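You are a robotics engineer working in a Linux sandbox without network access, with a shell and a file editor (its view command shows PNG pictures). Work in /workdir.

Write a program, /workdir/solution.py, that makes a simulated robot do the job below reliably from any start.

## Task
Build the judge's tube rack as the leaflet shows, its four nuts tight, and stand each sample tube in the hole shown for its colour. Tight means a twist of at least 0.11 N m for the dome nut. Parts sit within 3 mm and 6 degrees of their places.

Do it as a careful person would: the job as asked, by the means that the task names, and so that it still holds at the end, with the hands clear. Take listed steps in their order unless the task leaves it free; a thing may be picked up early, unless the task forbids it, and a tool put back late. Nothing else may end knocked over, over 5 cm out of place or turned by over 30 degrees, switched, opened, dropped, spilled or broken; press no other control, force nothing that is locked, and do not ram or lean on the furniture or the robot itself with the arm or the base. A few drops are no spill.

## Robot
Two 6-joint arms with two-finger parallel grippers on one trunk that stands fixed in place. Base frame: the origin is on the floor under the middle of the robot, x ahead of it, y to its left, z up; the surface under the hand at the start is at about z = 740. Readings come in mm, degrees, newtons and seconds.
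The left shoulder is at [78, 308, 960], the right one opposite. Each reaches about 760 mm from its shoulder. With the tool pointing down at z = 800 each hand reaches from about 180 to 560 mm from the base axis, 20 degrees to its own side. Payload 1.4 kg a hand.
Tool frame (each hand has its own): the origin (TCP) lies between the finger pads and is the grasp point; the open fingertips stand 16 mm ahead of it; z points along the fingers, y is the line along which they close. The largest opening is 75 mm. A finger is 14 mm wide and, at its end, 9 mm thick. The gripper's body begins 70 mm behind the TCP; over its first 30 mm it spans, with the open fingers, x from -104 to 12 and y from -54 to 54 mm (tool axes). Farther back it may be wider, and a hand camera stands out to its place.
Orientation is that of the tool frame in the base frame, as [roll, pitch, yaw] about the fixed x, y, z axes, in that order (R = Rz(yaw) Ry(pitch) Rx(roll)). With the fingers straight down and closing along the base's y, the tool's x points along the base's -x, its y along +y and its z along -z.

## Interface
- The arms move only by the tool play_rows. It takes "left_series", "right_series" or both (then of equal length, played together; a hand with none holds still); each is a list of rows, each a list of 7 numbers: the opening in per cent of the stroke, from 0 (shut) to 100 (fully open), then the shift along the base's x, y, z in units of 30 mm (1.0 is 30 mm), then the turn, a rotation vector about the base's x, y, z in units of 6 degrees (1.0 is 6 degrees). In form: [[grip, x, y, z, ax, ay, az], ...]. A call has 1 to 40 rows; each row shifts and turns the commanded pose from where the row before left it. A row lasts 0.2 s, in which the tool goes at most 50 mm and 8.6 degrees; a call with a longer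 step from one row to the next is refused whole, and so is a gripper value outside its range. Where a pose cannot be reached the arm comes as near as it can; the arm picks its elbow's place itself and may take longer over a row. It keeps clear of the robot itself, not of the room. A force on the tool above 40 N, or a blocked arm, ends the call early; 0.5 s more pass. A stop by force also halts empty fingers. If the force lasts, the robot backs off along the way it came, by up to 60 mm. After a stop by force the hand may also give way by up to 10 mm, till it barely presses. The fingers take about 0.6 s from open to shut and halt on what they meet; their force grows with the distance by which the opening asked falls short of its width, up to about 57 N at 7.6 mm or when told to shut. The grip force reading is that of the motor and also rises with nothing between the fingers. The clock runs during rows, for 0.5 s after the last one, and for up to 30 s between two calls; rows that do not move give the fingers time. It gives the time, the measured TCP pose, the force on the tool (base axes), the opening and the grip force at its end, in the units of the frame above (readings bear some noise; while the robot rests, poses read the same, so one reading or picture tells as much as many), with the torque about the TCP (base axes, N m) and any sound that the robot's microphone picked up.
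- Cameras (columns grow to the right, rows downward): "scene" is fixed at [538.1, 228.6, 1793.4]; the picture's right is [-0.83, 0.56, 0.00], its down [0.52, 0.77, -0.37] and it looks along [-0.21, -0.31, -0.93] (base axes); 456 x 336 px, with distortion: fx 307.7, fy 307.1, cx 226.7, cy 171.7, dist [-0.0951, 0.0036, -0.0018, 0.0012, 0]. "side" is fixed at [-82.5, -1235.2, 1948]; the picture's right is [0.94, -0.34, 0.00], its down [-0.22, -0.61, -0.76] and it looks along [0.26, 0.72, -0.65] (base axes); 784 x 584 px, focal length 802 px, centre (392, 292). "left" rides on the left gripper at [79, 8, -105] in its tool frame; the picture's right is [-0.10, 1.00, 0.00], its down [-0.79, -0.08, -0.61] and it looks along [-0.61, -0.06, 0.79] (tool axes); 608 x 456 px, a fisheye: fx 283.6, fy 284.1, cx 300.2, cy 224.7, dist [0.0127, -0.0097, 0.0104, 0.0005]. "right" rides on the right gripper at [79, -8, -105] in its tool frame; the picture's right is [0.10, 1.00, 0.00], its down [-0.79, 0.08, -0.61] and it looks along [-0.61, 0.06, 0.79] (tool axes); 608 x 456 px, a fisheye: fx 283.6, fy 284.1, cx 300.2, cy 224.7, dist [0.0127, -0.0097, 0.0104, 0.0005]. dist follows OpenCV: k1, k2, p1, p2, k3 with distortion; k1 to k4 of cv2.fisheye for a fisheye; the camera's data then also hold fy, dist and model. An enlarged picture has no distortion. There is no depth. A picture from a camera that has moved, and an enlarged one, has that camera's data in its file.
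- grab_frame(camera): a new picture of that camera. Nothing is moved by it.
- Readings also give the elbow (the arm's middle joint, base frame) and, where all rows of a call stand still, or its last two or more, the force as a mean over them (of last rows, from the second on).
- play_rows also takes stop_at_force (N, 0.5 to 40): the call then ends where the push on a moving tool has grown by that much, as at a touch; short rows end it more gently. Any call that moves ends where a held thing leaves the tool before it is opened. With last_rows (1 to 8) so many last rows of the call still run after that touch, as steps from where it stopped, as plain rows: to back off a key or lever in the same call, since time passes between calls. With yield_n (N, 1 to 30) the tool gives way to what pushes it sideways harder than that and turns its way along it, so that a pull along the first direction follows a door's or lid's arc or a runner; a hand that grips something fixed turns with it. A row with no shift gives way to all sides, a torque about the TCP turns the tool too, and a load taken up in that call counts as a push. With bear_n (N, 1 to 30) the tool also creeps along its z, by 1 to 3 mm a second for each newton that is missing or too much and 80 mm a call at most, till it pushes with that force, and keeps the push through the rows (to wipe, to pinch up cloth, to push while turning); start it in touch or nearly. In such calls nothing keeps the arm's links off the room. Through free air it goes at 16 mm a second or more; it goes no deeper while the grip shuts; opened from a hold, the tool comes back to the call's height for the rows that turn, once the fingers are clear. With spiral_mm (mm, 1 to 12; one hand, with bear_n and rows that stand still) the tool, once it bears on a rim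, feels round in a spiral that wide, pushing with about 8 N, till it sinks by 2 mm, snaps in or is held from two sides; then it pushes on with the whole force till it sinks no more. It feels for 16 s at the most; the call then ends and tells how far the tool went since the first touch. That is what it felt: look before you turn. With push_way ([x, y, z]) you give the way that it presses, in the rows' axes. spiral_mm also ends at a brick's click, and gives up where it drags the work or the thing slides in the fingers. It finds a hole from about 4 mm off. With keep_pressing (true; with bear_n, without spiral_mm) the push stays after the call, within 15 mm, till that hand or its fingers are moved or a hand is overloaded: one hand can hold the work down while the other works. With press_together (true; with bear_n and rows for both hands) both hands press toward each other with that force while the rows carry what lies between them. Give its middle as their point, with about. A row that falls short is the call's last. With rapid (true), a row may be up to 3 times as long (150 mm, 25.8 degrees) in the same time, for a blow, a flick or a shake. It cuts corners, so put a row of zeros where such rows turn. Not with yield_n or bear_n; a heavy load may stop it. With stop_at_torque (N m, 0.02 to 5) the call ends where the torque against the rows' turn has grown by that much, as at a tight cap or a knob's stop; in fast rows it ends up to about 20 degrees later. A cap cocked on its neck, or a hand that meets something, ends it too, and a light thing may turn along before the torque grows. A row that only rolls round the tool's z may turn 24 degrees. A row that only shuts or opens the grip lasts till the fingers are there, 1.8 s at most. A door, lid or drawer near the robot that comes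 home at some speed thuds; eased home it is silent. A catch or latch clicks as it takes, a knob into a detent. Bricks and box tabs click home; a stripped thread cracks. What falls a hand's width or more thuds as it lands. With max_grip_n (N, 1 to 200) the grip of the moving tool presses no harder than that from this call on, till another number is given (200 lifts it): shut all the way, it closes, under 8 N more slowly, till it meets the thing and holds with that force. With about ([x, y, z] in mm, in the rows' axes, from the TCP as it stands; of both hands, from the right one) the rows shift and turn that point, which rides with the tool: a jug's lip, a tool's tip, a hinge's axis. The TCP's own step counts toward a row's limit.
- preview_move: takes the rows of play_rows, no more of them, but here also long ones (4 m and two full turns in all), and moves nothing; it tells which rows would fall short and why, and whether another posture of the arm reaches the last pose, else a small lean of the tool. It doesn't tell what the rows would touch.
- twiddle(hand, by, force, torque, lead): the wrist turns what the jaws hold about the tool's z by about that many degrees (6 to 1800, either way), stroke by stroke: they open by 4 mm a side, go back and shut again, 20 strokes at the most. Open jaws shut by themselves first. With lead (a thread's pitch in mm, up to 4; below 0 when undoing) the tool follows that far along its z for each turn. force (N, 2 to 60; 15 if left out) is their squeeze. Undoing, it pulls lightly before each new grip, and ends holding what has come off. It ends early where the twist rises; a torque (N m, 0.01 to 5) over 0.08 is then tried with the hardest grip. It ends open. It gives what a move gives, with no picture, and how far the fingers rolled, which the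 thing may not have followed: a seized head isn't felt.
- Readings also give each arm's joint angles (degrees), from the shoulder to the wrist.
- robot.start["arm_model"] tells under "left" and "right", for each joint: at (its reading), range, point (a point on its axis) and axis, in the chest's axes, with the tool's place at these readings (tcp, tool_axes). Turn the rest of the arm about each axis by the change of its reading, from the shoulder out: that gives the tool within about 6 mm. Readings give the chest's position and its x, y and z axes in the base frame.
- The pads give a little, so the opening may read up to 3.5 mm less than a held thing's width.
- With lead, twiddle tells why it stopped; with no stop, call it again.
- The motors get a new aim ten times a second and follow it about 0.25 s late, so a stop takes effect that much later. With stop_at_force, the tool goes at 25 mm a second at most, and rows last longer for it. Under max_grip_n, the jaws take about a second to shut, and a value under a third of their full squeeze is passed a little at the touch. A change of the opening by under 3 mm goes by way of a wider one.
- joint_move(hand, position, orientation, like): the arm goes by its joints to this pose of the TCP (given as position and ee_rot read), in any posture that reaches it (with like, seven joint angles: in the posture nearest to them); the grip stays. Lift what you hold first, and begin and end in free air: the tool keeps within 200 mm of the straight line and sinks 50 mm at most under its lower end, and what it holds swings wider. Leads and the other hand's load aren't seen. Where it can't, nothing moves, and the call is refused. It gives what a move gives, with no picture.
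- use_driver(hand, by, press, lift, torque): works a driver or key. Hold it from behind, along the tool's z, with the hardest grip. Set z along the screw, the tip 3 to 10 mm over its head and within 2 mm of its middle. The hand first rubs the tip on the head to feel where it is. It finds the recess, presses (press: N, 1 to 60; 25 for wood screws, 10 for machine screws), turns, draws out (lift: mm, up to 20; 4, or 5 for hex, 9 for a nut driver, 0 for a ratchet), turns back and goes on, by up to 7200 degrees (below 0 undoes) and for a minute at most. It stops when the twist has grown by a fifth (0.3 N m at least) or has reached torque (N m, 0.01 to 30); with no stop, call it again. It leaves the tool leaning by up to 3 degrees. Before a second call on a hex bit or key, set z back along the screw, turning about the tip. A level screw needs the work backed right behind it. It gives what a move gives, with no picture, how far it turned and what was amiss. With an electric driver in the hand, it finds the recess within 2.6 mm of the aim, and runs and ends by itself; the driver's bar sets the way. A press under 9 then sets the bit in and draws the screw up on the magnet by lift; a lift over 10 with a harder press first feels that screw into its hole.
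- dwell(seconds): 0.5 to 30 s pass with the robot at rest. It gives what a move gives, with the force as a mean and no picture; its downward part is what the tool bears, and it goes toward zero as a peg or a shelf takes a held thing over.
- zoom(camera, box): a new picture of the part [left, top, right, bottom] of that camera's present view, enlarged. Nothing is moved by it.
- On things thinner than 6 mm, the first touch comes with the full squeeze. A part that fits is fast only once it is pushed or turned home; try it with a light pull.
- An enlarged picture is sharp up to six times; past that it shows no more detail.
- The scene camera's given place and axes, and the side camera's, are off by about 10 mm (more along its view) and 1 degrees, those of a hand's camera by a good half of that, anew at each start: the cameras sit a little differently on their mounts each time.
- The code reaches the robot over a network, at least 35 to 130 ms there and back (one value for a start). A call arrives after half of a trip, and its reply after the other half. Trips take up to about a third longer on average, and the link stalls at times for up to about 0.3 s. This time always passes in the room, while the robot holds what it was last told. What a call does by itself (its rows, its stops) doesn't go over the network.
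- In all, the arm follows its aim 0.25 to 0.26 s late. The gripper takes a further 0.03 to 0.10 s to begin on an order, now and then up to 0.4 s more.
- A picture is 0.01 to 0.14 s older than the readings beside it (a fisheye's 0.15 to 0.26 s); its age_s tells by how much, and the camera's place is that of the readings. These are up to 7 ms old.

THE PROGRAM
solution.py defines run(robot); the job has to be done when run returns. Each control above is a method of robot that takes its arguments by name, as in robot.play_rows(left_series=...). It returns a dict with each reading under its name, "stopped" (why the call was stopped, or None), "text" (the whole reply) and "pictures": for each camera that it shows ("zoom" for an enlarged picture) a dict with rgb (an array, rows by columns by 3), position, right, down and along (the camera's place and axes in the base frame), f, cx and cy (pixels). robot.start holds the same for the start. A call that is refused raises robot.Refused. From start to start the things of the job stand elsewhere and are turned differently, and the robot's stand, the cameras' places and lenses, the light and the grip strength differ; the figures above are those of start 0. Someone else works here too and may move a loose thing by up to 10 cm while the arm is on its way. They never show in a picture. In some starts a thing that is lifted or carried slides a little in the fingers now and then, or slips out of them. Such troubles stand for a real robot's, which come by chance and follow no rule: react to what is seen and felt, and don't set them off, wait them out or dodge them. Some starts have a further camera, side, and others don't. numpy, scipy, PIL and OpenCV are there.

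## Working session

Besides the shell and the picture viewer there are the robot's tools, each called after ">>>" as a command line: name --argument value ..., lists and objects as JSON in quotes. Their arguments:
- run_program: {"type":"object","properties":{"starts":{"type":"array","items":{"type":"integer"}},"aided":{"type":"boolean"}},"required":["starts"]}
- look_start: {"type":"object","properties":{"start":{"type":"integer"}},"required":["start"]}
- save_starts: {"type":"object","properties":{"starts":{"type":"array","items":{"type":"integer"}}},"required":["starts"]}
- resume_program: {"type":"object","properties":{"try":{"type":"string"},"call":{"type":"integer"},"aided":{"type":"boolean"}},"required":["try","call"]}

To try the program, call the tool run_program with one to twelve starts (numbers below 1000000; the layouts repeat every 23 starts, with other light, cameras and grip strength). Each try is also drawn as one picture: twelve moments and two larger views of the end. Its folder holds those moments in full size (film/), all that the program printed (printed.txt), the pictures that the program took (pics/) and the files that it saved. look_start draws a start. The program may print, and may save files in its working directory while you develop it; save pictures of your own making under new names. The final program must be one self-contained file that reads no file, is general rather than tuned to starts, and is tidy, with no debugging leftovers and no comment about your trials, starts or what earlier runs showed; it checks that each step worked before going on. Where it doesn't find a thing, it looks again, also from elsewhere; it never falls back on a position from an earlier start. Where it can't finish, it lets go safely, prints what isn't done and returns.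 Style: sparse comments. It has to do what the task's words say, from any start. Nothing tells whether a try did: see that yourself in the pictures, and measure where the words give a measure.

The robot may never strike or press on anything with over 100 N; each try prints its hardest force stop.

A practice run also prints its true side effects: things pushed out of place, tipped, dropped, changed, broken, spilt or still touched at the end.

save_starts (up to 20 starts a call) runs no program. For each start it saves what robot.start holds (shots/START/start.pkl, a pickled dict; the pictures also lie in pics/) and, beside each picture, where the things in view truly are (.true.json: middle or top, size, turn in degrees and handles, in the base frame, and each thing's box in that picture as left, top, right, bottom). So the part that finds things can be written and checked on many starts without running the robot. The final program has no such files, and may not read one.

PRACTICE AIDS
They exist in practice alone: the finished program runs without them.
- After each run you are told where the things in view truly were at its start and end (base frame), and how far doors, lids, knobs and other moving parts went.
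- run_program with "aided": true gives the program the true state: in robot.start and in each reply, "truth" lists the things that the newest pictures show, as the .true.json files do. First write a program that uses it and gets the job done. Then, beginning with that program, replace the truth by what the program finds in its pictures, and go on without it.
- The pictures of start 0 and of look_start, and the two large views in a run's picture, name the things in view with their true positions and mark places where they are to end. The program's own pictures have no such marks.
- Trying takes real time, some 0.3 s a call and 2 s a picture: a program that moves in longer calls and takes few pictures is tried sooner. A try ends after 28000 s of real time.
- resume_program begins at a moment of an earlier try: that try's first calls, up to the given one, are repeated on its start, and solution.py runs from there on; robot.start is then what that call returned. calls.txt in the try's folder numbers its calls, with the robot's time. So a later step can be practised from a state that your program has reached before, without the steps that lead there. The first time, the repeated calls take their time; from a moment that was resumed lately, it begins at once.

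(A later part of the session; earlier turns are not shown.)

```bash
cd /workdir; wc src/*.py; cat src/a_geom.py src/b_vision.py src/c_hand.py
```

```text
   205   1049   7221 src/a_geom.py
   345   2054  15473 src/b_vision.py
   155    793   6768 src/c_hand.py
   139    777   6244 src/d_room.py
   218   1175  10266 src/e_calib.py
   211   1347  10812 src/f_find.py
   169   1013   8703 src/g_scene.py
   334   2440  17361 src/h_plan.py
   465   2554  21700 src/i_work.py
    98    431   4195 src/j_job.py
  2339  13633 108743 total
"""Builds the tube rack and stands the sample tubes in it as the leaflet shows.

Lengths are in mm, angles in radians, poses are 4x4 matrices in the base frame.
"""
import contextlib
import copy
import itertools

import cv2
import numpy as np
from numpy.linalg import inv, norm
from scipy.spatial.transform import Rotation

DEG = np.pi / 180
EX, EY, EZ = np.eye(3)
TABLE = 740.0
MAP_X, MAP_Y = (160, 904), (-620, 682)
SIZES = {"short": (14, 6), "long": (38, 6), "nut": (19, 7.5), "tube": (112, 8.3)}
COUNTS = {"base": 1, "plate": 2, "short": 4, "long": 4, "nut": 4, "tube": 6}


# ---------------------------------------------------------------- geometry

def turn(vector):
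    return cv2.Rodrigues(np.array(vector, float))[0]


def turn_vector(R):
    return Rotation.from_matrix(R[:3, :3]).as_rotvec()


def frame(p=(0, 0, 0), R=None):
    M = np.eye(4)
    M[:3, 3] = p
    if R is not None:
        M[:3, :3] = R
    return M


def flat(p, yaw=0.0):
    return frame(p, turn(EZ * yaw))


def step(x):
    return frame(x[:3], turn(x[3:]))


def unstep(M):
    return np.r_[M[:3, 3], turn_vector(M)]


def apply(M, P):
    return np.asarray(P, float) @ M[:3, :3].T + M[:3, 3]


def shifted(M, d):
    return frame(M[:3, 3] + d, M[:3, :3])


def yaw_of(M):
    return np.arctan2(M[1, 0], M[0, 0])


def wrap(a, period=2 * np.pi):
    return (a + period / 2) % period - period / 2


def unit(v):
    return v / np.maximum(norm(v, axis=-1, keepdims=True), 1e-9)


def cross(a, b):
    a, b = np.asarray(a), np.asarray(b)
    return a[..., [1, 2, 0]] * b[..., [2, 0, 1]] - a[..., [2, 0, 1]] * b[..., [1, 2, 0]]


def adjoint(M):
    A = np.zeros((6, 6))
    A[:3, :3] = A[3:, 3:] = M[:3, :3]
    A[:3, 3:] = cross(M[:3, 3], M[:3, :3].T).T
    return A


def facing(heading, lean=0.0, roll=0.0):
    """Tool axes for fingers that point down and lean toward a heading, away from their camera."""
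    return turn(EZ * heading) @ turn(EY * (np.pi - lean)) @ turn(EZ * roll)


def grid(*axes):
    return np.stack(np.meshgrid(*axes, indexing="ij"), -1).reshape(-1, len(axes))


# ---------------------------------------------------------------- kinematics

LINKS = np.array([(0, 0, 0), (20, 0, 0), (0, 0, 264), (-60, 0, 245), (0, 0, 74), (0, 0, 35)], float)
AXES = (2, 1, 1, 1, 0, 2)
TCP = np.array([44, 0, 131.3])
LOWER = np.array([-140, -88, 2, -88, -88, -118]) * DEG
UPPER = np.array([140, 118, 175, 88, 88, 118]) * DEG
STRAIGHT = np.arctan2(60, 245)
LINK_WEIGHTS = np.array([0, 1.4, 1.0, 0.45, 0.4, 0.7]) * 9.81e-3
LINK_CENTRES = np.array([(0, 0, 0), (0, 0, 132), (-50, 0, 125), (-10, 0, 55), (0, 0, 10), (10, 0, 45)], float)


def chain(root, q, flaws=None):
    """The frames of the six joints and of the tool."""
    M, frames = frame(root), []
    for j in range(6):
        M = M @ (frame(LINKS[j]) if flaws is None else flaws[j]) @ frame(R=turn(np.eye(3)[AXES[j]] * q[j]))
        frames.append(M)
    return frames + [M @ frame(TCP)]


def joints_for(root, M):
    """Joint angles of the ideal arm, elbow up, and by how much the pose is out of its reach."""
    R = M[:3, :3]
    wrist = M[:3, 3] - R @ (TCP + LINKS[5]) - root
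    swing = np.arctan2(wrist[1], wrist[0])
    A = turn(-EZ * swing) @ R
    pitch = np.arctan2(A[0, 2], A[2, 2]) % (2 * np.pi)
    out, up = np.hypot(*wrist[:2]) - 20 - 74 * np.sin(pitch), wrist[2] - 74 * np.cos(pitch)
    upper, fore, span = 264, norm(LINKS[3]), np.hypot(out, up)
    bend = np.arccos(np.clip((span ** 2 - upper ** 2 - fore ** 2) / (2 * upper * fore), -1, 1))
    lift = np.arctan2(out, up) - np.arctan2(fore * np.sin(bend), upper + fore * np.cos(bend))
    q = [swing, lift, bend + STRAIGHT, pitch - lift - bend - STRAIGHT,
         -np.arcsin(np.clip(A[1, 2], -1, 1)), np.arctan2(A[1, 0], A[1, 1])]
    return np.array(q), span - upper - fore


def gravity_torques(frames):
    centres = np.array([apply(F, c) for F, c in zip(frames, LINK_CENTRES)])
    return np.array([cross(LINK_WEIGHTS[j:] @ (centres[j:] - frames[j][:3, 3]), -EZ) @ frames[j][:3, AXES[j]]
                     for j in range(6)])


class ArmModel:
    """Where tool and camera truly are for given joint readings.

    The parameters are a small displacement of each joint and of the camera, and for each joint
    its sag, two terms of uneven gearing and its play.
    """

    def __init__(self, root, mount):
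        self.root, self.nominal_mount = root, mount
        flaws = np.tile([0.4, 0.4, 0.4, 0.1 * DEG, 0.1 * DEG, 0.1 * DEG], (6, 1))
        flaws[0, :5] = 3, 3, 3, 0.5 * DEG, 0.5 * DEG
        flaws[range(6), 3 + np.array(AXES)] = np.array([1, 1.5, 1.5, 2.5, 2.5, 3]) * DEG
        bends = np.array([[0, 0.1, 0.15, 0.4, 0.6, 0.6], [0.2] * 6, [0.2] * 6, [0.05] * 6]) * DEG
        self.spread = np.r_[flaws.ravel(), 3, 3, 6.5, [0.37 * DEG] * 3, bends.ravel()]
        self.usual = np.r_[np.zeros(60), [-0.07 * DEG] * 6]
        self.set(np.zeros(66))

    def set(self, scaled):
        self.scaled = scaled
        x = self.usual + scaled * self.spread
        self.flaws = [frame(LINKS[j]) @ step(x[6 * j:6 * j + 6]) for j in range(6)]
        self.offsets = x[:36].reshape(6, 6)[range(6), 3 + np.array(AXES)]
        self.mount = self.nominal_mount @ step(x[36:42])
        self.bends = x[42:].reshape(4, 6)

    def causes(self, q, slack):
        return np.array([gravity_torques(chain(self.root, q)), np.sin(2 * q), np.cos(2 * q), slack])

    def frames(self, q, causes):
        return chain(self.root, q + np.sum(self.bends * causes, 0), self.flaws)

    def tool(self, q, slack):
        return self.frames(q, self.causes(q, slack))[6]

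    def camera(self, q, causes):
        """The camera's pose, and its motion in its own axes for each scaled parameter."""
        frames = self.frames(q, causes)
        pose = frames[6] @ self.mount
        back = inv(pose)
        before = [frame(self.root)] + frames[:5]
        blocks = [adjoint(back @ F @ flaw) for F, flaw in zip(before, self.flaws)]
        about = np.array([A[:, 3 + axis] for A, axis in zip(blocks, AXES)]).T
        return pose, np.hstack(blocks + [np.eye(6)] + [about * c for c in causes]) * self.spread

    def guess(self, M):
        q, short = joints_for(self.root, M)
        return q - self.offsets, short

    def solve(self, M, slack, q=None):
        """The joint readings that bring the tool to a pose, or None."""
        q = self.guess(M)[0] if q is None else q.copy()
        q[2] = max(q[2], STRAIGHT + 8 * DEG)
        causes = self.causes(q, slack)
        weights = np.array([1, 1, 1, 200, 200, 200])
        for attempt in range(10):
            frames = self.frames(q, causes)
            back = inv(frames[6])
            error = unstep(back @ M) * weights
            if norm(error) < 0.05:
                return q
            J = np.array([adjoint(back @ F)[:, 3 + axis] * weights for F, axis in zip(frames, AXES)]).T
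            q = q + np.clip(np.linalg.solve(J.T @ J + 4 * np.eye(6), J.T @ error), -0.3, 0.3)
            if attempt < 2:
                causes = self.causes(q, slack)
        return None


def joint_room(q):
    """The least angle left to a joint's end or to the straightened elbow."""
    return min((q - LOWER).min(), (UPPER - q).min(), q[2] - STRAIGHT - 3 * DEG)


# ---------------------------------------------------------------- pictures

def sample(image, uv):
    points = uv.reshape(-1, uv.shape[-2], 2).astype(np.float32)
    values = [cv2.remap(image, points[i:i + 30000], None, cv2.INTER_LINEAR, borderMode=cv2.BORDER_REPLICATE)
              for i in range(0, len(points), 30000)]
    return np.concatenate(values).reshape(uv.shape[:-1] + image.shape[2:])


def camera_pose(data):
    U, _, V = np.linalg.svd(np.c_[data["right"], data["down"], data["along"]])
    return frame(data["position"], U @ V)


class Picture:
    def __init__(self, data):
        self.rgb = data["rgb"]
        self.size = np.array(self.rgb.shape[1::-1])
        self.focal = np.array([data["f"], data.get("fy", data["f"])])
        self.centre = np.array([data["cx"], data["cy"]])
        self.lens = np.r_[data["dist"][::-1], 1] if data.get("model") == "fisheye" else None
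        self.pose = camera_pose(data)
        self.cache = {}
        self.free = np.zeros(self.rgb.shape[:2], np.uint8)
        self.free[3:-3, 3:-3] = 1
        if self.lens is not None:
            self.free &= cv2.circle(np.zeros_like(self.free), np.int32(self.centre), 300, 1, -1)

    @property
    def grey(self):
        if "grey" not in self.cache:
            self.cache["grey"] = self.rgb.mean(2, dtype=np.float32)
        return self.cache["grey"]

    def pixels(self, P):
        """Pixels of points given in the camera's axes."""
        if self.lens is None:
            return P[..., :2] / np.maximum(P[..., 2:], 1) * self.focal + self.centre
        r = np.maximum(np.hypot(P[..., 0], P[..., 1]), 1e-9)
        angle = np.arctan2(r, P[..., 2])
        return P[..., :2] * (angle * np.polyval(self.lens, angle ** 2) / r)[..., None] * self.focal + self.centre

    def project(self, P):
        return self.pixels(apply(inv(self.pose), P))

    def rays(self, uv):
        x = (np.asarray(uv, float) - self.centre) / self.focal
        if self.lens is None:
            local = unit(np.concatenate([x, np.ones_like(x[..., :1])], -1))
        else:
            r = angle = np.maximum(norm(x, axis=-1, keepdims=True), 1e-9)
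            for _ in range(5):
                angle = r / np.polyval(self.lens, angle ** 2)
            local = np.concatenate([x * np.sin(angle) / r, np.cos(angle)], -1)
        return local @ self.pose[:3, :3].T

    def at_height(self, uv, z):
        rays = self.rays(uv)
        return self.pose[:3, 3] + rays * (z - self.pose[2, 3]) / np.minimum(rays[..., 2:], -1e-3)

    def shows(self, uv):
        u = np.clip(np.round(uv), 0, self.size - 1).astype(int)
< truncated lines 310-424 >
...-2), (29, -29, -2), EY, -1, 2)
    if camera[1] > -29:
        rows[:, 2] = 0
    return rows


def base_outline(camera):
    rim = slab_outline(SLAB, camera, 8)
    rim = rim[(rim[:, 1] > -28) | (abs(rim[:, 0]) > 42)]
    rods = [side_edges(camera, c, 2.45, 2, ROD_TIP - 2, 0, 6) for c in RODS]
    return np.vstack([rim, label_outline(camera)] + rods)


def tip_outline(camera):
    shoulder = circle_edge(-1.25 * EZ, 2.45, 16)
    return np.vstack([side_edges(camera, np.zeros(3), 2.45, -7, -1.5, 0, 0.8), circle_edge(np.zeros(3), 1.25, 12),
                      shoulder[~faces_camera(shoulder, camera)]])


def spacer_outline(camera, length):
    rows = [side_edges(camera, np.zeros(3), 6, 1, length - 1, 0, length / 9)]
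    for z, end_shows in ((0, camera[2] < -10), (length, camera[2] > length + 10)):
        rim = circle_edge(EZ * z, 5.6 if end_shows else 6, 24)
        rows += [rim, circle_edge(EZ * z, -3.8, 14)] if end_shows else [rim[faces_camera(rim, camera)]]
    return np.vstack(rows)


def nut_outline(camera):
    corners = np.array([turn(EZ * a * DEG)[:, 0] for a in range(0, 360, 60)]) * 8.6
    outs = unit(corners + np.roll(corners, -1, 0))
    shows, rows = outs @ camera > 7.5, []
    for i, (a, b) in enumerate(zip(corners, np.roll(corners, -1, 0))):
        rows += [line_edge(a + EZ * z, b + EZ * z, outs[i], 0, 1.8)
                 for z, end_shows in ((0, camera[2] < 0), (10.2, camera[2] > 10.2)) if end_shows or shows[i]]
        if shows[i] or shows[i - 1]:
            rows.append(line_edge(a + EZ, a + EZ * 9.2, unit(a), 0, 2.5))
    rows, centre = np.vstack(rows), EZ * 11.6
    rays, to_dome = unit(camera - rows[:, :3]), centre - rows[:, :3]
    rows = rows[(np.sum(to_dome * rays, 1) < 0) | (norm(cross(to_dome, rays), axis=1) > 6.9)]
    dome = ball_edge(camera, centre, 6.9, 30)
    return np.vstack([rows, dome[dome[:, 2] > 10.7]])


def finger_outline(opening):
    rows = []
    for s in (1, -1):
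        corners = (FINGER + (0, opening / 2, 0)) * (1, s, 1)
        for a, b, outward, spacing in zip(corners, corners[1:], (EY * s, EY * s, EZ, -EY * s, -EY * s), (3, 3, 1.3, 3, 4)):
            rows.append(line_edge(a + 0.1 * (b - a), b + 0.1 * (a - b), outward, 1, spacing))
    return np.vstack(rows)


def moved_outline(outline, M):
    def moved(camera):
        rows = outline(apply(inv(M), camera)).copy()
        rows[:, :9] = (rows[:, :9].reshape(-1, 3) @ M[:3, :3].T).reshape(-1, 9)
        rows[:, :3] += M[:3, 3]
        return rows
    return moved


OUTLINES = {"board": board_outline, "base": base_outline, "plate": plate_outline, "nut": nut_outline, "tube": cap_outline,
            "slab": lambda camera: slab_outline(SLAB, camera, 5),
            "short": lambda camera: spacer_outline(camera, 14), "long": lambda camera: spacer_outline(camera, 38)}


# ---------------------------------------------------------------- fitting outlines to a picture

def lay_over(picture, pose, rows):
    """Pixels and outward pixel normals of an outline's points."""
    M = inv(picture.pose) @ pose
    uv, ahead, out = picture.pixels(apply(M, rows[:, :3] + 0.05 * np.array([0 * rows[:, :3], rows[:, 3:6], rows[:, 6:9]])))
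    normals = unit((ahead - uv)[:, ::-1] * (1, -1))
    return uv, normals * np.where(np.sum(normals * (out - uv), 1) < 0, -1, 1)[:, None]


def seen_from(picture, pose, outline):
    return outline(apply(inv(pose), picture.pose[:3, 3]))


def agreement(slopes, uv, normals, signs):
    g = sample(slopes, uv) * np.float32(0.001)
    across = np.sum(g * normals, -1)
    along = abs(g[..., 0] * normals[:, 1] - g[..., 1] * normals[:, 0])
    return np.where(signs == 0, abs(across), across * signs) - 0.7 * along


def support(picture, pose, outline, blur=1.0):
    """How well the picture's edges bear an outline out (1 at best), and the share of it that is in view."""
    rows = seen_from(picture, pose, outline)
    uv, normals = lay_over(picture, pose, rows)
    shown = picture.shows(uv)
    if shown.sum() < 8:
        return 0.0, 0.0
    near = uv + normals * np.array([-0.6, 0, 0.6])[:, None, None] * blur
    return agreement(picture.slopes(blur), near, normals, rows[:, 9]).max(0)[shown].mean(), shown.mean()


def slide(picture, poses, outline, reach, blur):
    """The best of some poses once shifted across the view by up to reach (mm), and its score."""
    best = (-1.0, poses[0])
    for pose in poses:
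        rows = seen_from(picture, pose, outline)
        rows = rows[::max(1, len(rows) // 90)]
        uv, normals = lay_over(picture, pose, rows)
        n = int(reach * picture.scale(pose[:3, 3]) / blur / 1.3) + 1
        shifts = grid(*[np.arange(-n, n + 1) * blur * 1.3] * 2)
        moved = uv + shifts[:, None]
        scores = np.mean(agreement(picture.slopes(blur), moved, normals, rows[:, 9]) * picture.shows(moved), 1)
        if scores.max() > best[0]:
            middle = apply(pose, rows[:, :3].mean(0))
            ray = picture.rays(picture.project(middle) + shifts[scores.argmax()])
            best = (scores.max(), shifted(pose, picture.pose[:3, 3] + ray * norm(middle - picture.pose[:3, 3]) - middle))
    return best[1], best[0]


def find_edges(picture, uv, normals, signs, window):
    s = np.arange(-window - 1.5, window + 1.51, 0.5)
    line = uv[:, None] + normals[:, None] * s[:, None]
    sideways = normals[:, None, ::-1] * (1, -1)
    profile = sum(sample(picture.grey, line + sideways * k) for k in (-1, 0, 1)) / 3
    rise = profile[:, 3:] - profile[:, :-3]
    rise = np.where(signs[:, None] == 0, abs(rise), rise * signs[:, None])
    s = (s[3:] + s[:-3]) / 2
    left, here, right = rise[:, :-2], rise[:, 1:-1], rise[:, 2:]
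    peaks = np.where((here >= left) & (here > right), np.sqrt(np.maximum(here, 0)), 0) * np.exp(-(s[1:-1] / window) ** 2)
    pick = (np.arange(len(uv)), peaks.argmax(1))
    left, here, right = left[pick], here[pick], right[pick]
    offset = s[1:-1][pick[1]] + 0.25 * (left - right) / np.minimum(left - 2 * here + right, -1e-6)
    strength = np.where(peaks[pick] > 0, here ** 2 / (here ** 2 + 25), 0)
    return np.where(strength > 0, offset, 0), strength * picture.shows(uv)


def fit(picture, pose, outline, spread, window, expected=None):
    """Draws an outline onto the picture's edges.

    spread tells how far each of the pose's six freedoms (own axes) may stray from the expected pose.
    Returns the pose and what the picture alone tells about these freedoms, as an information matrix.
    """
    expected = pose if expected is None else expected
    prior = 1 / np.maximum(np.array(spread, float) * (1, 1, 1, DEG, DEG, DEG), 1e-5) ** 2
    least = 1.6 if picture.lens is not None else 2.2
    information = np.zeros((6, 6))
    for window in np.geomspace(max(window, least), least, 5):
        rows = seen_from(picture, pose, outline)
        uv, normals = lay_over(picture, pose, rows)
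        offsets, strength = find_edges(picture, uv, normals, rows[:, 9], window)
        P = rows[:, :3]
        nudged = picture.pixels(apply(inv(picture.pose) @ pose, P + 0.05 * np.eye(3)[:, None]))
        gradient = np.sum((nudged - uv) * normals, -1).T / 0.05
        J = np.hstack([gradient, cross(P, gradient)])
        strayed, x = unstep(inv(expected) @ pose), np.zeros(6)
        for width in (window, window / 2, window / 3, window / 3):
            weights = strength / (1 + ((offsets - J @ x) / width) ** 2) ** 2 / (0.45 * window) ** 2
            information = J.T @ (J * weights[:, None])
            x = np.linalg.solve(information + np.diag(prior), J.T @ (weights * offsets) - prior * strayed)
        pose = pose @ step(x)
    return pose, information


def locate(picture, poses, outline, reach, spread, expected=None):
    """Fits an outline from the best of some poses that may be off by up to reach. Returns its support and pose."""
    blur = max(1.2, round(0.35 * picture.scale(poses[0][:3, 3]), 1), reach * picture.scale(poses[0][:3, 3]) / 30)
    pose = slide(picture, poses, outline, reach, blur)[0]
    pose = fit(picture, pose, outline, spread, 2.5 * blur, expected)[0]
    score, share = support(picture, pose, outline, 1.0 if picture.lens is not None else 1.5)
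    return score * min(1, share / 0.25), pose


# ---------------------------------------------------------------- moving one arm

STROKE = 75.0


class Trouble(Exception):
    """A step did not work as planned."""


def between(A, B, t):
    return frame(A[:3, 3] + (B[:3, 3] - A[:3, 3]) * t, turn(turn_vector(B[:3, :3] @ A[:3, :3].T) * t) @ A[:3, :3])


def apart(A, B):
    return norm(A[:3, 3] - B[:3, 3]), norm(turn_vector(A[:3, :3].T @ B[:3, :3]))


def eased(count):
    """Shares of a way, for rows that set off and arrive gently."""
    steps = np.minimum(1, np.minimum(np.arange(1, count + 3) / 2, np.arange(count + 2, 0, -1) / 3))
    return np.cumsum(steps) / steps.sum()


class Hand:
    def __init__(self, robot, name):
        self.robot, self.name = robot, name
        self.side = 1 if name == "left" else -1
        self.root = np.array([60.0, 300 * self.side, 960])
        mount = frame((79.2, 7.7 * self.side, -104.7), turn(EZ * (90 + 5.6 * self.side) * DEG) @ turn(-EX * 37.75 * DEG))
        self.model = ArmModel(self.root, mount)
        self.slack = np.zeros(6)
        self.grip = STROKE
        self.read(robot.start)
        self.aim = self.reading
        self.lens, self.parked, self.shunned = None, False, []

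    def read(self, reply):
        def value(key):
            return np.array(reply[f"{self.name}_{key}"], float)
        self.reply = reply
        self.reading = frame(value("position"), Rotation.from_euler("xyz", value("ee_rot"), degrees=True).as_matrix())
        self.q = joints_for(self.root, self.reading)[0]
        self.opening, self.force = float(value("opening")), value("contact_force")
        self.twist = value("moment")[2]

    @property
    def tool(self):
        return self.model.tool(self.q, self.slack)

    def joints(self, M):
        q = self.model.solve(M, self.slack)
        if q is None or joint_room(q) < 0:
            raise Trouble("a pose is out of reach")
        return q

    def as_read(self, q):
        return chain(self.root, q)[6]

    def rows(self, poses):
        return {self.name + "_series": [
            [float(v) for v in (100 * self.grip / STROKE, *(B[:3, 3] - A[:3, 3]) / 30,
                                *turn_vector(B[:3, :3] @ A[:3, :3].T) / (6 * DEG))]
            for A, B in zip([self.aim] + poses, poses)]}

    def play(self, poses, still=0, **options):
        """Plays commanded poses, given as they would be read. Returns why the arm stopped, if it did."""
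        poses = poses + [poses[-1] if poses else self.aim] * still
        for first in range(0, len(poses), 40):
            batch = poses[first:first + 40]
            self.read(self.robot.play_rows(**self.rows(batch), **options))
            for moved in np.diff([joints_for(self.root, M)[0] for M in [self.aim] + batch], axis=0):
                self.slack = np.clip(self.slack + moved / (0.25 * DEG), -1, 1)
            stopped = self.reply["stopped"] or ("out of reach" if "out of reach" in self.reply["text"] else None)
            self.aim = self.reading if stopped or options.keys() & {"bear_n", "yield_n"} else batch[-1]
            if stopped:
                return stopped
        return None

    def route(self, waypoints, pace):
        """Commanded poses that lead through joint angles."""
        corners = [joints_for(self.root, self.aim)[0]] + list(waypoints)
        poses = []
        for a, b in zip(corners, corners[1:]):
            trial = [self.as_read(a + (b - a) * t) for t in np.linspace(0, 1, 9)]
            length, angle = 8 * np.max([apart(A, B) for A, B in zip(trial, trial[1:])], 0)
            if length > 0.5 or angle > 0.1 * DEG:
                count = int(max(length / pace, angle / min(8 * DEG, pace * 0.2 * DEG))) + 1
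                poses += [self.as_read(a + (b - a) * t) for t in eased(count)]
        return poses

    def can_play(self, poses):
        sparse = poses[::-1][::len(poses) // 40 + 1][::-1]
        return not poses or "short" not in self.robot.preview_move(**self.rows(sparse))["text"]

    def swing(self, waypoints, pace=45.0, still=2):
        return self.play(self.route(waypoints, pace), still)

    def line(self, goal, pace, still, **options):
        length, angle = apart(self.aim, goal)
        count = int(max(length / pace, angle / min(8 * DEG, pace * 0.4 * DEG))) + 1
        shares = eased(count) if length > 6 else np.arange(1, count + 1) / count
        return self.play([between(self.aim, goal, t) for t in shares], still, **options)

    def glide(self, M, pace=25.0, still=1, **options):
        """Moves straight to a true pose."""
        return self.line(self.as_read(self.joints(M)), pace, still, **options)

    def onward(self, M, pace=10.0, still=1, **options):
        """Moves straight to a true pose, keeping the lead that the command has over the arm."""
        goal = self.as_read(self.joints(M))
        ahead = frame(self.aim[:3, 3] + goal[:3, 3] - self.reading[:3, 3], goal[:3, :3] @ self.reading[:3, :3].T @ self.aim[:3, :3])
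        return self.line(ahead, pace, still, **options)

    def feel(self, M, force=10):
        """Moves straight toward a pose till something is in the way. Returns the distance left."""
        left = np.inf
        while self.onward(M, 10, stop_at_force=force):
            before, left = left, apart(self.tool, M)[0]
            if before - left < 1.2:
                return left
        return 0.0

    def trim(self, M, tolerance=0.5, tries=3):
        for _ in range(tries):
            length, angle = apart(self.tool, M)
            if length < tolerance and angle < 0.5 * DEG:
                break
            self.onward(M)

    def fingers(self, opening, force=None, still=2):
        self.grip = float(np.clip(opening, 0, STROKE))
        self.play([], still, **({} if force is None else {"max_grip_n": force}))

    def picture(self, data):
        picture = Picture(data)
        picture.q, picture.causes = self.q, self.model.causes(self.q, self.slack)
        picture.hand, picture.opening = self, self.opening
        picture.tool = self.tool
        picture.pose = picture.tool @ self.model.mount
        return picture

    def look(self):
        picture = self.picture(self.robot.grab_frame(camera=self.name)["pictures"][self.name])
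        self.lens = copy.copy(picture)
        return picture

    def zoom(self, point, radius):
        """An enlarged picture of what lies within a radius of a point."""
        self.lens.pose = self.tool @ self.model.mount
        size = int(np.clip(2 * radius * self.lens.scale(point), 100, 400))
        left, top = np.clip(np.round(self.lens.project(point) - size / 2), 0, self.lens.size - size)
        box = [int(v) for v in (left, top, left + size, top + size)]
        return self.picture(self.robot.zoom(camera=self.name, box=box)["pictures"]["zoom"])
```

```bash
cd /workdir; cat src/d_room.py src/e_calib.py
```

```text
# ---------------------------------------------------------------- room to move

def box_points(low, high, spacing):
    points = grid(*[np.linspace(a, b, int((b - a) / spacing) + 2) for a, b in zip(low, high)])
    return points[np.any((points == low) | (points == high), 1)]


def finger_points():
    rows = []
    for z in np.r_[16:-20:-2.5, -20:-70:-5]:
        back = np.interp(z, (-58, 14), (-104, -6.5))
        front = np.interp(z, (-70, -36, 16), (12, 8.5, 7))
        thick = np.interp(z, (-62, 16), (29, 6))
        rows.append(box_points((back, 0, z), (front, thick, z), 3.5 if z > -20 else 7))
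    return np.unique(np.vstack(rows), axis=0)


FINGER_POINTS = finger_points()
CAMERA_POINTS = apply(frame((90.5, 8, -127), turn(-EY * 37.75 * DEG)),
                      np.vstack([box_points((-11, -9, -11), (11, 9, 11), 5), box_points((-4, -7, 11), (10, 7, 22), 5)]))
BODY_POINTS = np.vstack([box_points((-104, -54, -100), (12, 54, -70), 9), box_points((-80, -38, -170), (-8, 38, -100), 14),
                         box_points((-10, -8, -140), (80, 14, -120), 8), CAMERA_POINTS])
WRIST_POINTS = box_points((-100, -36, -30), (40, 36, 110), 18)
FOREARM_POINTS = box_points((-95, -42, 0), (-20, 42, 280), 22)


def hand_points(opening):
    finger = FINGER_POINTS + (0, opening / 2, 0)
    return np.vstack([finger, finger * (1, -1, 1)])


def arm_points(hand, q, opening, load=None, tool=None):
    """Points on the fingers, and on the rest of hand and forearm with what the hand holds."""
    frames = hand.model.frames(q, np.zeros((4, 6)))
    tool = frames[6] if tool is None else tool
    rest = [apply(tool, BODY_POINTS * (1, hand.side, 1)), apply(frames[3], WRIST_POINTS), apply(frames[2], FOREARM_POINTS)]
    if load is not None:
        rest.append(apply(tool, load))
    return apply(tool, hand_points(opening)), np.vstack(rest)


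class Relief:
    """How high things stand over each spot of the table."""
    CELL, CORNER, SHAPE = 2.0, np.array([-120.0, -800.0]), (800, 600)

    def __init__(self):
        self.z = np.full(self.SHAPE, TABLE, np.float32)
        self.widened = {}
        self.block(grid((-100, 158), (-440, 440)), 900)

    def cells(self, points):
        return (np.asarray(points)[..., :2] - self.CORNER) / self.CELL

    def block(self, points, top):
        cover = np.zeros(self.SHAPE, np.uint8)
        cv2.fillConvexPoly(cover, cv2.convexHull(np.int32(np.round(self.cells(points) * 16))), 1, shift=4)
        np.maximum(self.z, np.float32(top), out=self.z, where=cover > 0)

    def post(self, centre, radius, top):
        self.block(circle_edge(np.r_[centre[:2], 0], radius, 16), top)

    def height(self, points, margin=0):
        if margin not in self.widened:
            n = 2 * round(margin / self.CELL) + 1
            self.widened[margin] = cv2.dilate(self.z, cv2.getStructuringElement(cv2.MORPH_ELLIPSE, (n, n)))
        i = np.clip(np.round(self.cells(points)), 0, np.array(self.SHAPE[::-1]) - 1).astype(int)
        return self.widened[margin][i[..., 1], i[..., 0]]

    def room(self, points):
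        """How far points are from all that stands on the table."""
        if "room" not in self.widened:
            self.widened["room"] = cv2.distanceTransform(np.uint8(self.z <= TABLE), cv2.DIST_L2, 5) * self.CELL
        return self.height(points, "room")

    def headroom(self, points, margin):
        return np.min(points[:, 2] - self.height(points, margin))


MARGINS = (14, 6, 2, 0)


def clearance(hand, q, relief, opening, load=None, tool=None, close=False):
    """The widest of the margins that the arm keeps to all around it, or -1. At close work they count sideways only."""
    fingers, rest = arm_points(hand, q, opening, load, tool)
    if q[2] > 130 * DEG:
        local = apply(inv(chain(hand.root, q)[1]), rest[:len(BODY_POINTS)])
        if np.hypot(local[:, 0], local[:, 1]).min() < 58:
            return -1
    for margin in MARGINS:
        above = 0.8 * margin * (margin > 6 and not close)
        if relief.headroom(fingers, margin) > above and relief.headroom(rest, margin + 4 * (margin < 6)) > 3 - 2 * close + above:
            return margin
    return -1


def ways(hand, goal, relief, opening, load=None):
    """Yields lists of waypoints that lead clear to the goal's joint angles, the simplest first."""
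    start, known = hand.q, {}
    ends = [(hand.as_read(q)[:3, 3], min(2, clearance(hand, q, relief, opening, load))) for q in (start, goal)]

    def free(a, b):
        key = (a.tobytes(), b.tobytes())
        if key not in known:
            count = int(abs(b - a) @ (500, 500, 400, 250, 200, 120) / 22) + 2
            known[key] = all(roomy(a + (b - a) * t) for t in sorted(np.linspace(0, 1, count), key=lambda t: abs(t - 0.5)))
        return known[key]

    def roomy(q):
        tip = hand.as_read(q)[:3, 3]
        needed = min([MARGINS[0]] + [margin for place, margin in ends if norm(tip - place) < 45])
        return joint_room(q) > 0 and clearance(hand, q, relief, opening, load) >= needed

    def lifted(q, angle):
        return q - np.array([0, 1, -0.3, 0, 0, 0]) * angle * DEG

    lifts = sorted(itertools.product((0, 6, 12, 20, 32), repeat=2), key=lambda pair: sum(pair) + max(pair))
    tucked = np.array([0, -5, 105, 60, 0, 0]) * DEG
    for detour in (0, 1, 2):
        for first, last in lifts:
            a, b = lifted(start, first), lifted(goal, last)
            middle = [[], [(a + b) / 4 + np.r_[(a + b)[0] / 4, tucked[1:] / 2]],
                      [np.r_[a[0], tucked[1:]], np.r_[b[0], tucked[1:]]]][detour]
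            path = [start, a] + middle + [b, goal]
            if all(free(p, q) for p, q in zip(path, path[1:])):
                yield path[1:]


def travel(hand, M, relief, load=None, pace=45.0):
    """Takes the hand through free air to a true pose. Returns why the arm stopped, if it did."""
    for path in itertools.islice(ways(hand, hand.joints(M), relief, max(hand.grip, hand.opening), load), 6):
        poses = hand.route(path, pace)
        if hand.can_play(poses):
            stopped = hand.play(poses, 2)
            if load is None and apart(hand.aim, hand.reading)[0] > 6:
                hand.aim = hand.reading
            return stopped
    raise Trouble("there is no clear way")


# ---------------------------------------------------------------- calibration

class Thing:
    def __init__(self, kind, pose):
        self.kind, self.pose = kind, pose
        self.colour, self.score = None, 1.0
        self.examined = self.tight = False
        self.turns = 0.0

    @property
    def place(self):
        return self.pose[:3, 3]

    @property
    def lying(self):
        return abs(self.pose[2, 2]) < 0.5

    @property
    def body(self):
        """Points on its surface, in its own axes."""
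        if self.kind in SIZES:
            length, radius = SIZES[self.kind]
            return np.vstack([circle_edge(EZ * z, radius, 10)[:, :3] for z in np.linspace(0, length, length // 14 + 2)])
        return box_points((-74, -29, -4 if self.kind == "plate" else -11), (74, 29, 0), 12)

    @property
    def points(self):
        return apply(self.pose, self.body)

    @property
    def middle(self):
        return self.points.mean(0)

    @property
    def outline(self):
        return OUTLINES[self.kind]

    def channel(self, picture):
        return picture.in_colour() if self.kind in ("board", "tube") else picture


def mask_hand(picture):
    """Marks the parts of a picture that the hand itself covers."""
    for s in (1, -1):
        finger = (FINGER_POINTS[::5] + (0, picture.opening / 2 - 1.5, 0)) * (1, s, 1)
        picture.hide(apply(picture.tool, finger))
    picture.hide(apply(picture.tool, box_points((-104, -54, -100), (16, 54, -62), 20)))
    return picture


def replace_camera(picture):
    """Puts a picture where the arm's present model says that it was taken."""
    picture.tool = picture.hand.model.frames(picture.q, picture.causes)[6]
    picture.pose = picture.tool @ picture.hand.model.mount


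def level(z):
    return frame(EZ * z)


def overhead(picture, plane, cell):
    """A picture laid onto a plane as a map (rows along x, columns along y), and where it shows that plane."""
    coarse = apply(plane, grid(np.arange(*MAP_X, 6) + 3, np.arange(*MAP_Y, 6) + 3, (0,))).reshape(np.ptp(MAP_X) // 6, -1, 3)
    uv = np.dstack([picture.project(coarse), norm(coarse - picture.pose[:3, 3], axis=2)]).astype(np.float32)
    uv = cv2.resize(uv, None, fx=6 / cell, fy=6 / cell)
    shown = cv2.remap(picture.free, uv[..., :2], None, cv2.INTER_NEAREST) & (uv[..., 2] < 560)
    return cv2.remap(picture.rgb, uv[..., :2], None, cv2.INTER_LINEAR), shown > 0


def on_map(cells, cell):
    return (np.asarray(cells) + 0.5) * cell + (MAP_X[0], MAP_Y[0])


def table_colour(picture):
    view, shown = overhead(picture, level(TABLE), 6)
    return np.median(view[shown], 0)


def rectangles(mask, cell, z):
    """Yields the pose (x along the longer side), length and width of each patch of a map."""
    mask = cv2.morphologyEx(cv2.morphologyEx(np.uint8(mask), cv2.MORPH_CLOSE, np.ones((3, 3))), cv2.MORPH_OPEN, np.ones((3, 3)))
    for contour in cv2.findContours(mask, cv2.RETR_EXTERNAL, cv2.CHAIN_APPROX_SIMPLE)[0]:
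        middle, sides, angle = cv2.minAreaRect(np.float32(on_map(contour[..., ::-1], cell)))
        if cv2.contourArea(contour) * cell ** 2 > 0.7 * sides[0] * sides[1]:
            yield flat((*middle, z), (angle + 90 * (sides[1] > sides[0])) * DEG), max(sides), min(sides)


def cork_coloured(view):
    red, green, blue = np.moveaxis(view.astype(np.float32), 2, 0)
    return (red > 1.3 * blue) & (red > green) & (green > 115)


def rough_landmarks(picture):
    """Yields what looks like the cork board or like a black slab of the rack, in a picture whose place is rough."""
    view, shown = overhead(picture, level(BASE_TOP), 3)
    view = view * 150.0 / table_colour(picture)
    for pose, length, width in rectangles(shown & cork_coloured(view), 3, BOARD_TOP):
        if 160 < length < 270 and 110 < width < 210:
            yield Thing("board", flat(pose[:3, 3], wrap(yaw_of(pose), 90 * DEG)))
    for pose, length, width in rectangles(shown & (view.mean(2) < 80), 3, PLATE_TOP - 2):
        if 115 < length < 200 and 42 < width < 100:
            yield Thing("slab", pose)


class Calibration:
    """Fits both arms' models, and the places of the base and the plates, to pictures of them."""

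    def __init__(self, hands):
        self.hands, self.marks, self.sightings = hands, [], []

    def add(self, picture, mark, pose, information, slack=1.0):
        """Notes a landmark, or with None the hand's own fingers, as fitted to a picture."""
        seen = inv(picture.pose) @ pose
        shake = np.diag(np.repeat([0.35, 0.07 * DEG] if mark else [0.1, 0.03 * DEG], 3)) @ adjoint(inv(seen)).T
        doubt = 2 * inv(information + np.diag([1e-4] * 3 + [1.0] * 3)) + shake.T @ shake
        self.sightings.append((picture, mark, seen, np.linalg.cholesky(inv(doubt)).T / slack))

    def solve(self, rounds):
        size = 132 + 3 * len(self.marks)
        for _ in range(rounds):
            scaled = np.concatenate([hand.model.scaled for hand in self.hands])
            H = np.diag(np.r_[np.ones(132), np.tile([1e-4, 1e-4, 1.0], len(self.marks))])
            g = np.r_[scaled, np.zeros(size - 132)]
            cameras = {}
            for picture, mark, seen, weights in self.sightings:
                model = picture.hand.model
                J, first = np.zeros((6, size)), 66 * self.hands.index(picture.hand)
                if mark is None:
                    expected, motion = inv(model.mount), np.eye(66)[36:42] * model.spread
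                else:
                    if picture not in cameras:
                        cameras[picture] = model.camera(picture.q, picture.causes)
                    camera, motion = cameras[picture]
                    expected, column = inv(camera) @ mark.pose, 132 + 3 * self.marks.index(mark)
                    J[:, column:column + 3] = np.eye(6)[:, [0, 1, 5]]
                J[:, first:first + 66] = -adjoint(inv(expected)) @ motion
                J, r = weights @ J, weights @ unstep(inv(seen) @ expected)
                trust = 1 / max(1, norm(r) / 4)
                H += trust * J.T @ J
                g += trust * J.T @ r
            x = -np.linalg.solve(H, g)
            for i, hand in enumerate(self.hands):
                hand.model.set(hand.model.scaled + x[66 * i:66 * i + 66])
            for mark, (dx, dy, spin) in zip(self.marks, x[132:].reshape(-1, 3)):
                mark.pose = mark.pose @ flat((dx, dy, 0), spin)

    def find_fingers(self, pictures):
        """Finds the open fingers in pictures whose background differs."""
        picture = copy.copy(pictures[0])
        picture.cache = {"grey": np.float32(np.percentile([p.rgb[..., 1] for p in pictures], 75, axis=0))}
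        picture.free, picture.pose = np.ones_like(picture.free), picture.hand.model.mount
        rows = finger_outline(np.mean([p.opening for p in pictures]))
        trials = [frame(picture.pose[:3, 2] * depth) for depth in range(-15, 16, 5)]
        pose, _ = slide(picture, trials, lambda camera: rows, 18, 1.5)
        self.add(picture, None, *fit(picture, pose, lambda camera: rows, (8, 8, 10, 0.5, 0.5, 0.5), 5))

    def rough_fit(self, picture):
        """Adds what one picture shows, to landmarks that are known or new."""
        replace_camera(picture)
        eye = picture.pose[:3, 3]
        for rough in rough_landmarks(picture):
            view = rough.channel(picture)
            trials = [shifted(rough.pose @ flat((0, 0, 0), a * DEG), (rough.place - eye) * k)
                      for a in (-5, 0, 5) for k in (-0.14, -0.07, 0, 0.07, 0.14)]
            pose = slide(view, trials, rough.outline, 12, 2)[0]
            for window in (12, 5):
                pose, information = fit(view, pose, rough.outline, (30, 30, 30, 5, 5, 6), window)
            score, share = support(view, pose, rough.outline)
            upright = frame(eye, turn(cross(pose[:3, 2], EZ))) @ frame(-eye) @ pose
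            if score < 0.7 or share < 0.8 or pose[2, 2] < np.cos(11 * DEG) or abs(upright[2, 3] - rough.place[2]) > 30:
                continue
            rough.pose = flat((*upright[:2, 3], rough.place[2]), yaw_of(upright))
            mark = next((m for m in self.marks if m.kind == rough.kind
                         and norm(m.place - rough.place) < (44 if m.kind == "slab" else 120)), rough)
            if mark is rough:
                self.marks.append(mark)
            half = flat((0, 0, 0), np.pi * (mark.pose[:3, 0] @ pose[:3, 0] < 0))
            self.add(picture, mark, pose @ half, adjoint(half).T @ information @ adjoint(half), 3 if mark.kind == "slab" else 1.5)
        self.solve(2)
        picture.cache.clear()

    def begin(self, pictures):
        for hand in self.hands:
            self.find_fingers([p for p in pictures if p.hand is hand])
        self.solve(3)
        for picture in pictures:
            replace_camera(picture)
            mask_hand(picture)
        for picture in sorted(pictures, key=lambda p: p.pose[2, 2]):
            self.rough_fit(picture)
        self.settle(pictures)

    def settle(self, pictures):
        self.solve(4)
        for picture in pictures:
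            replace_camera(picture)
            picture.cache.clear()

    def refine(self, pictures, marks, reach):
        """Fits anew to all that the pictures show of these landmarks, which are off by up to reach."""
        self.marks, self.sightings = list(marks), [s for s in self.sightings if s[1] is None]
        for picture in pictures:
            channels = {}
            for mark in marks:
                rows = seen_from(picture, mark.pose, mark.outline)
                if norm(mark.place - picture.pose[:3, 3]) > 500 or \
                        picture.shows(picture.project(apply(mark.pose, rows[:, :3]))).mean() < (0.5 if mark.kind == "board" else 0.8):
                    continue
                view = channels.setdefault(mark.kind, None) or mark.channel(picture)
                channels[mark.kind] = view
                pose = slide(view, [mark.pose], mark.outline, reach, 1.2)[0]
                pose, information = fit(view, pose, mark.outline, (reach, reach, reach, 1.5, 1.5, 2), 3)
                if support(view, pose, mark.outline)[0] > 0.5:
                    self.add(picture, mark, pose, information)
            picture.cache.clear()
        self.settle(pictures)
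```

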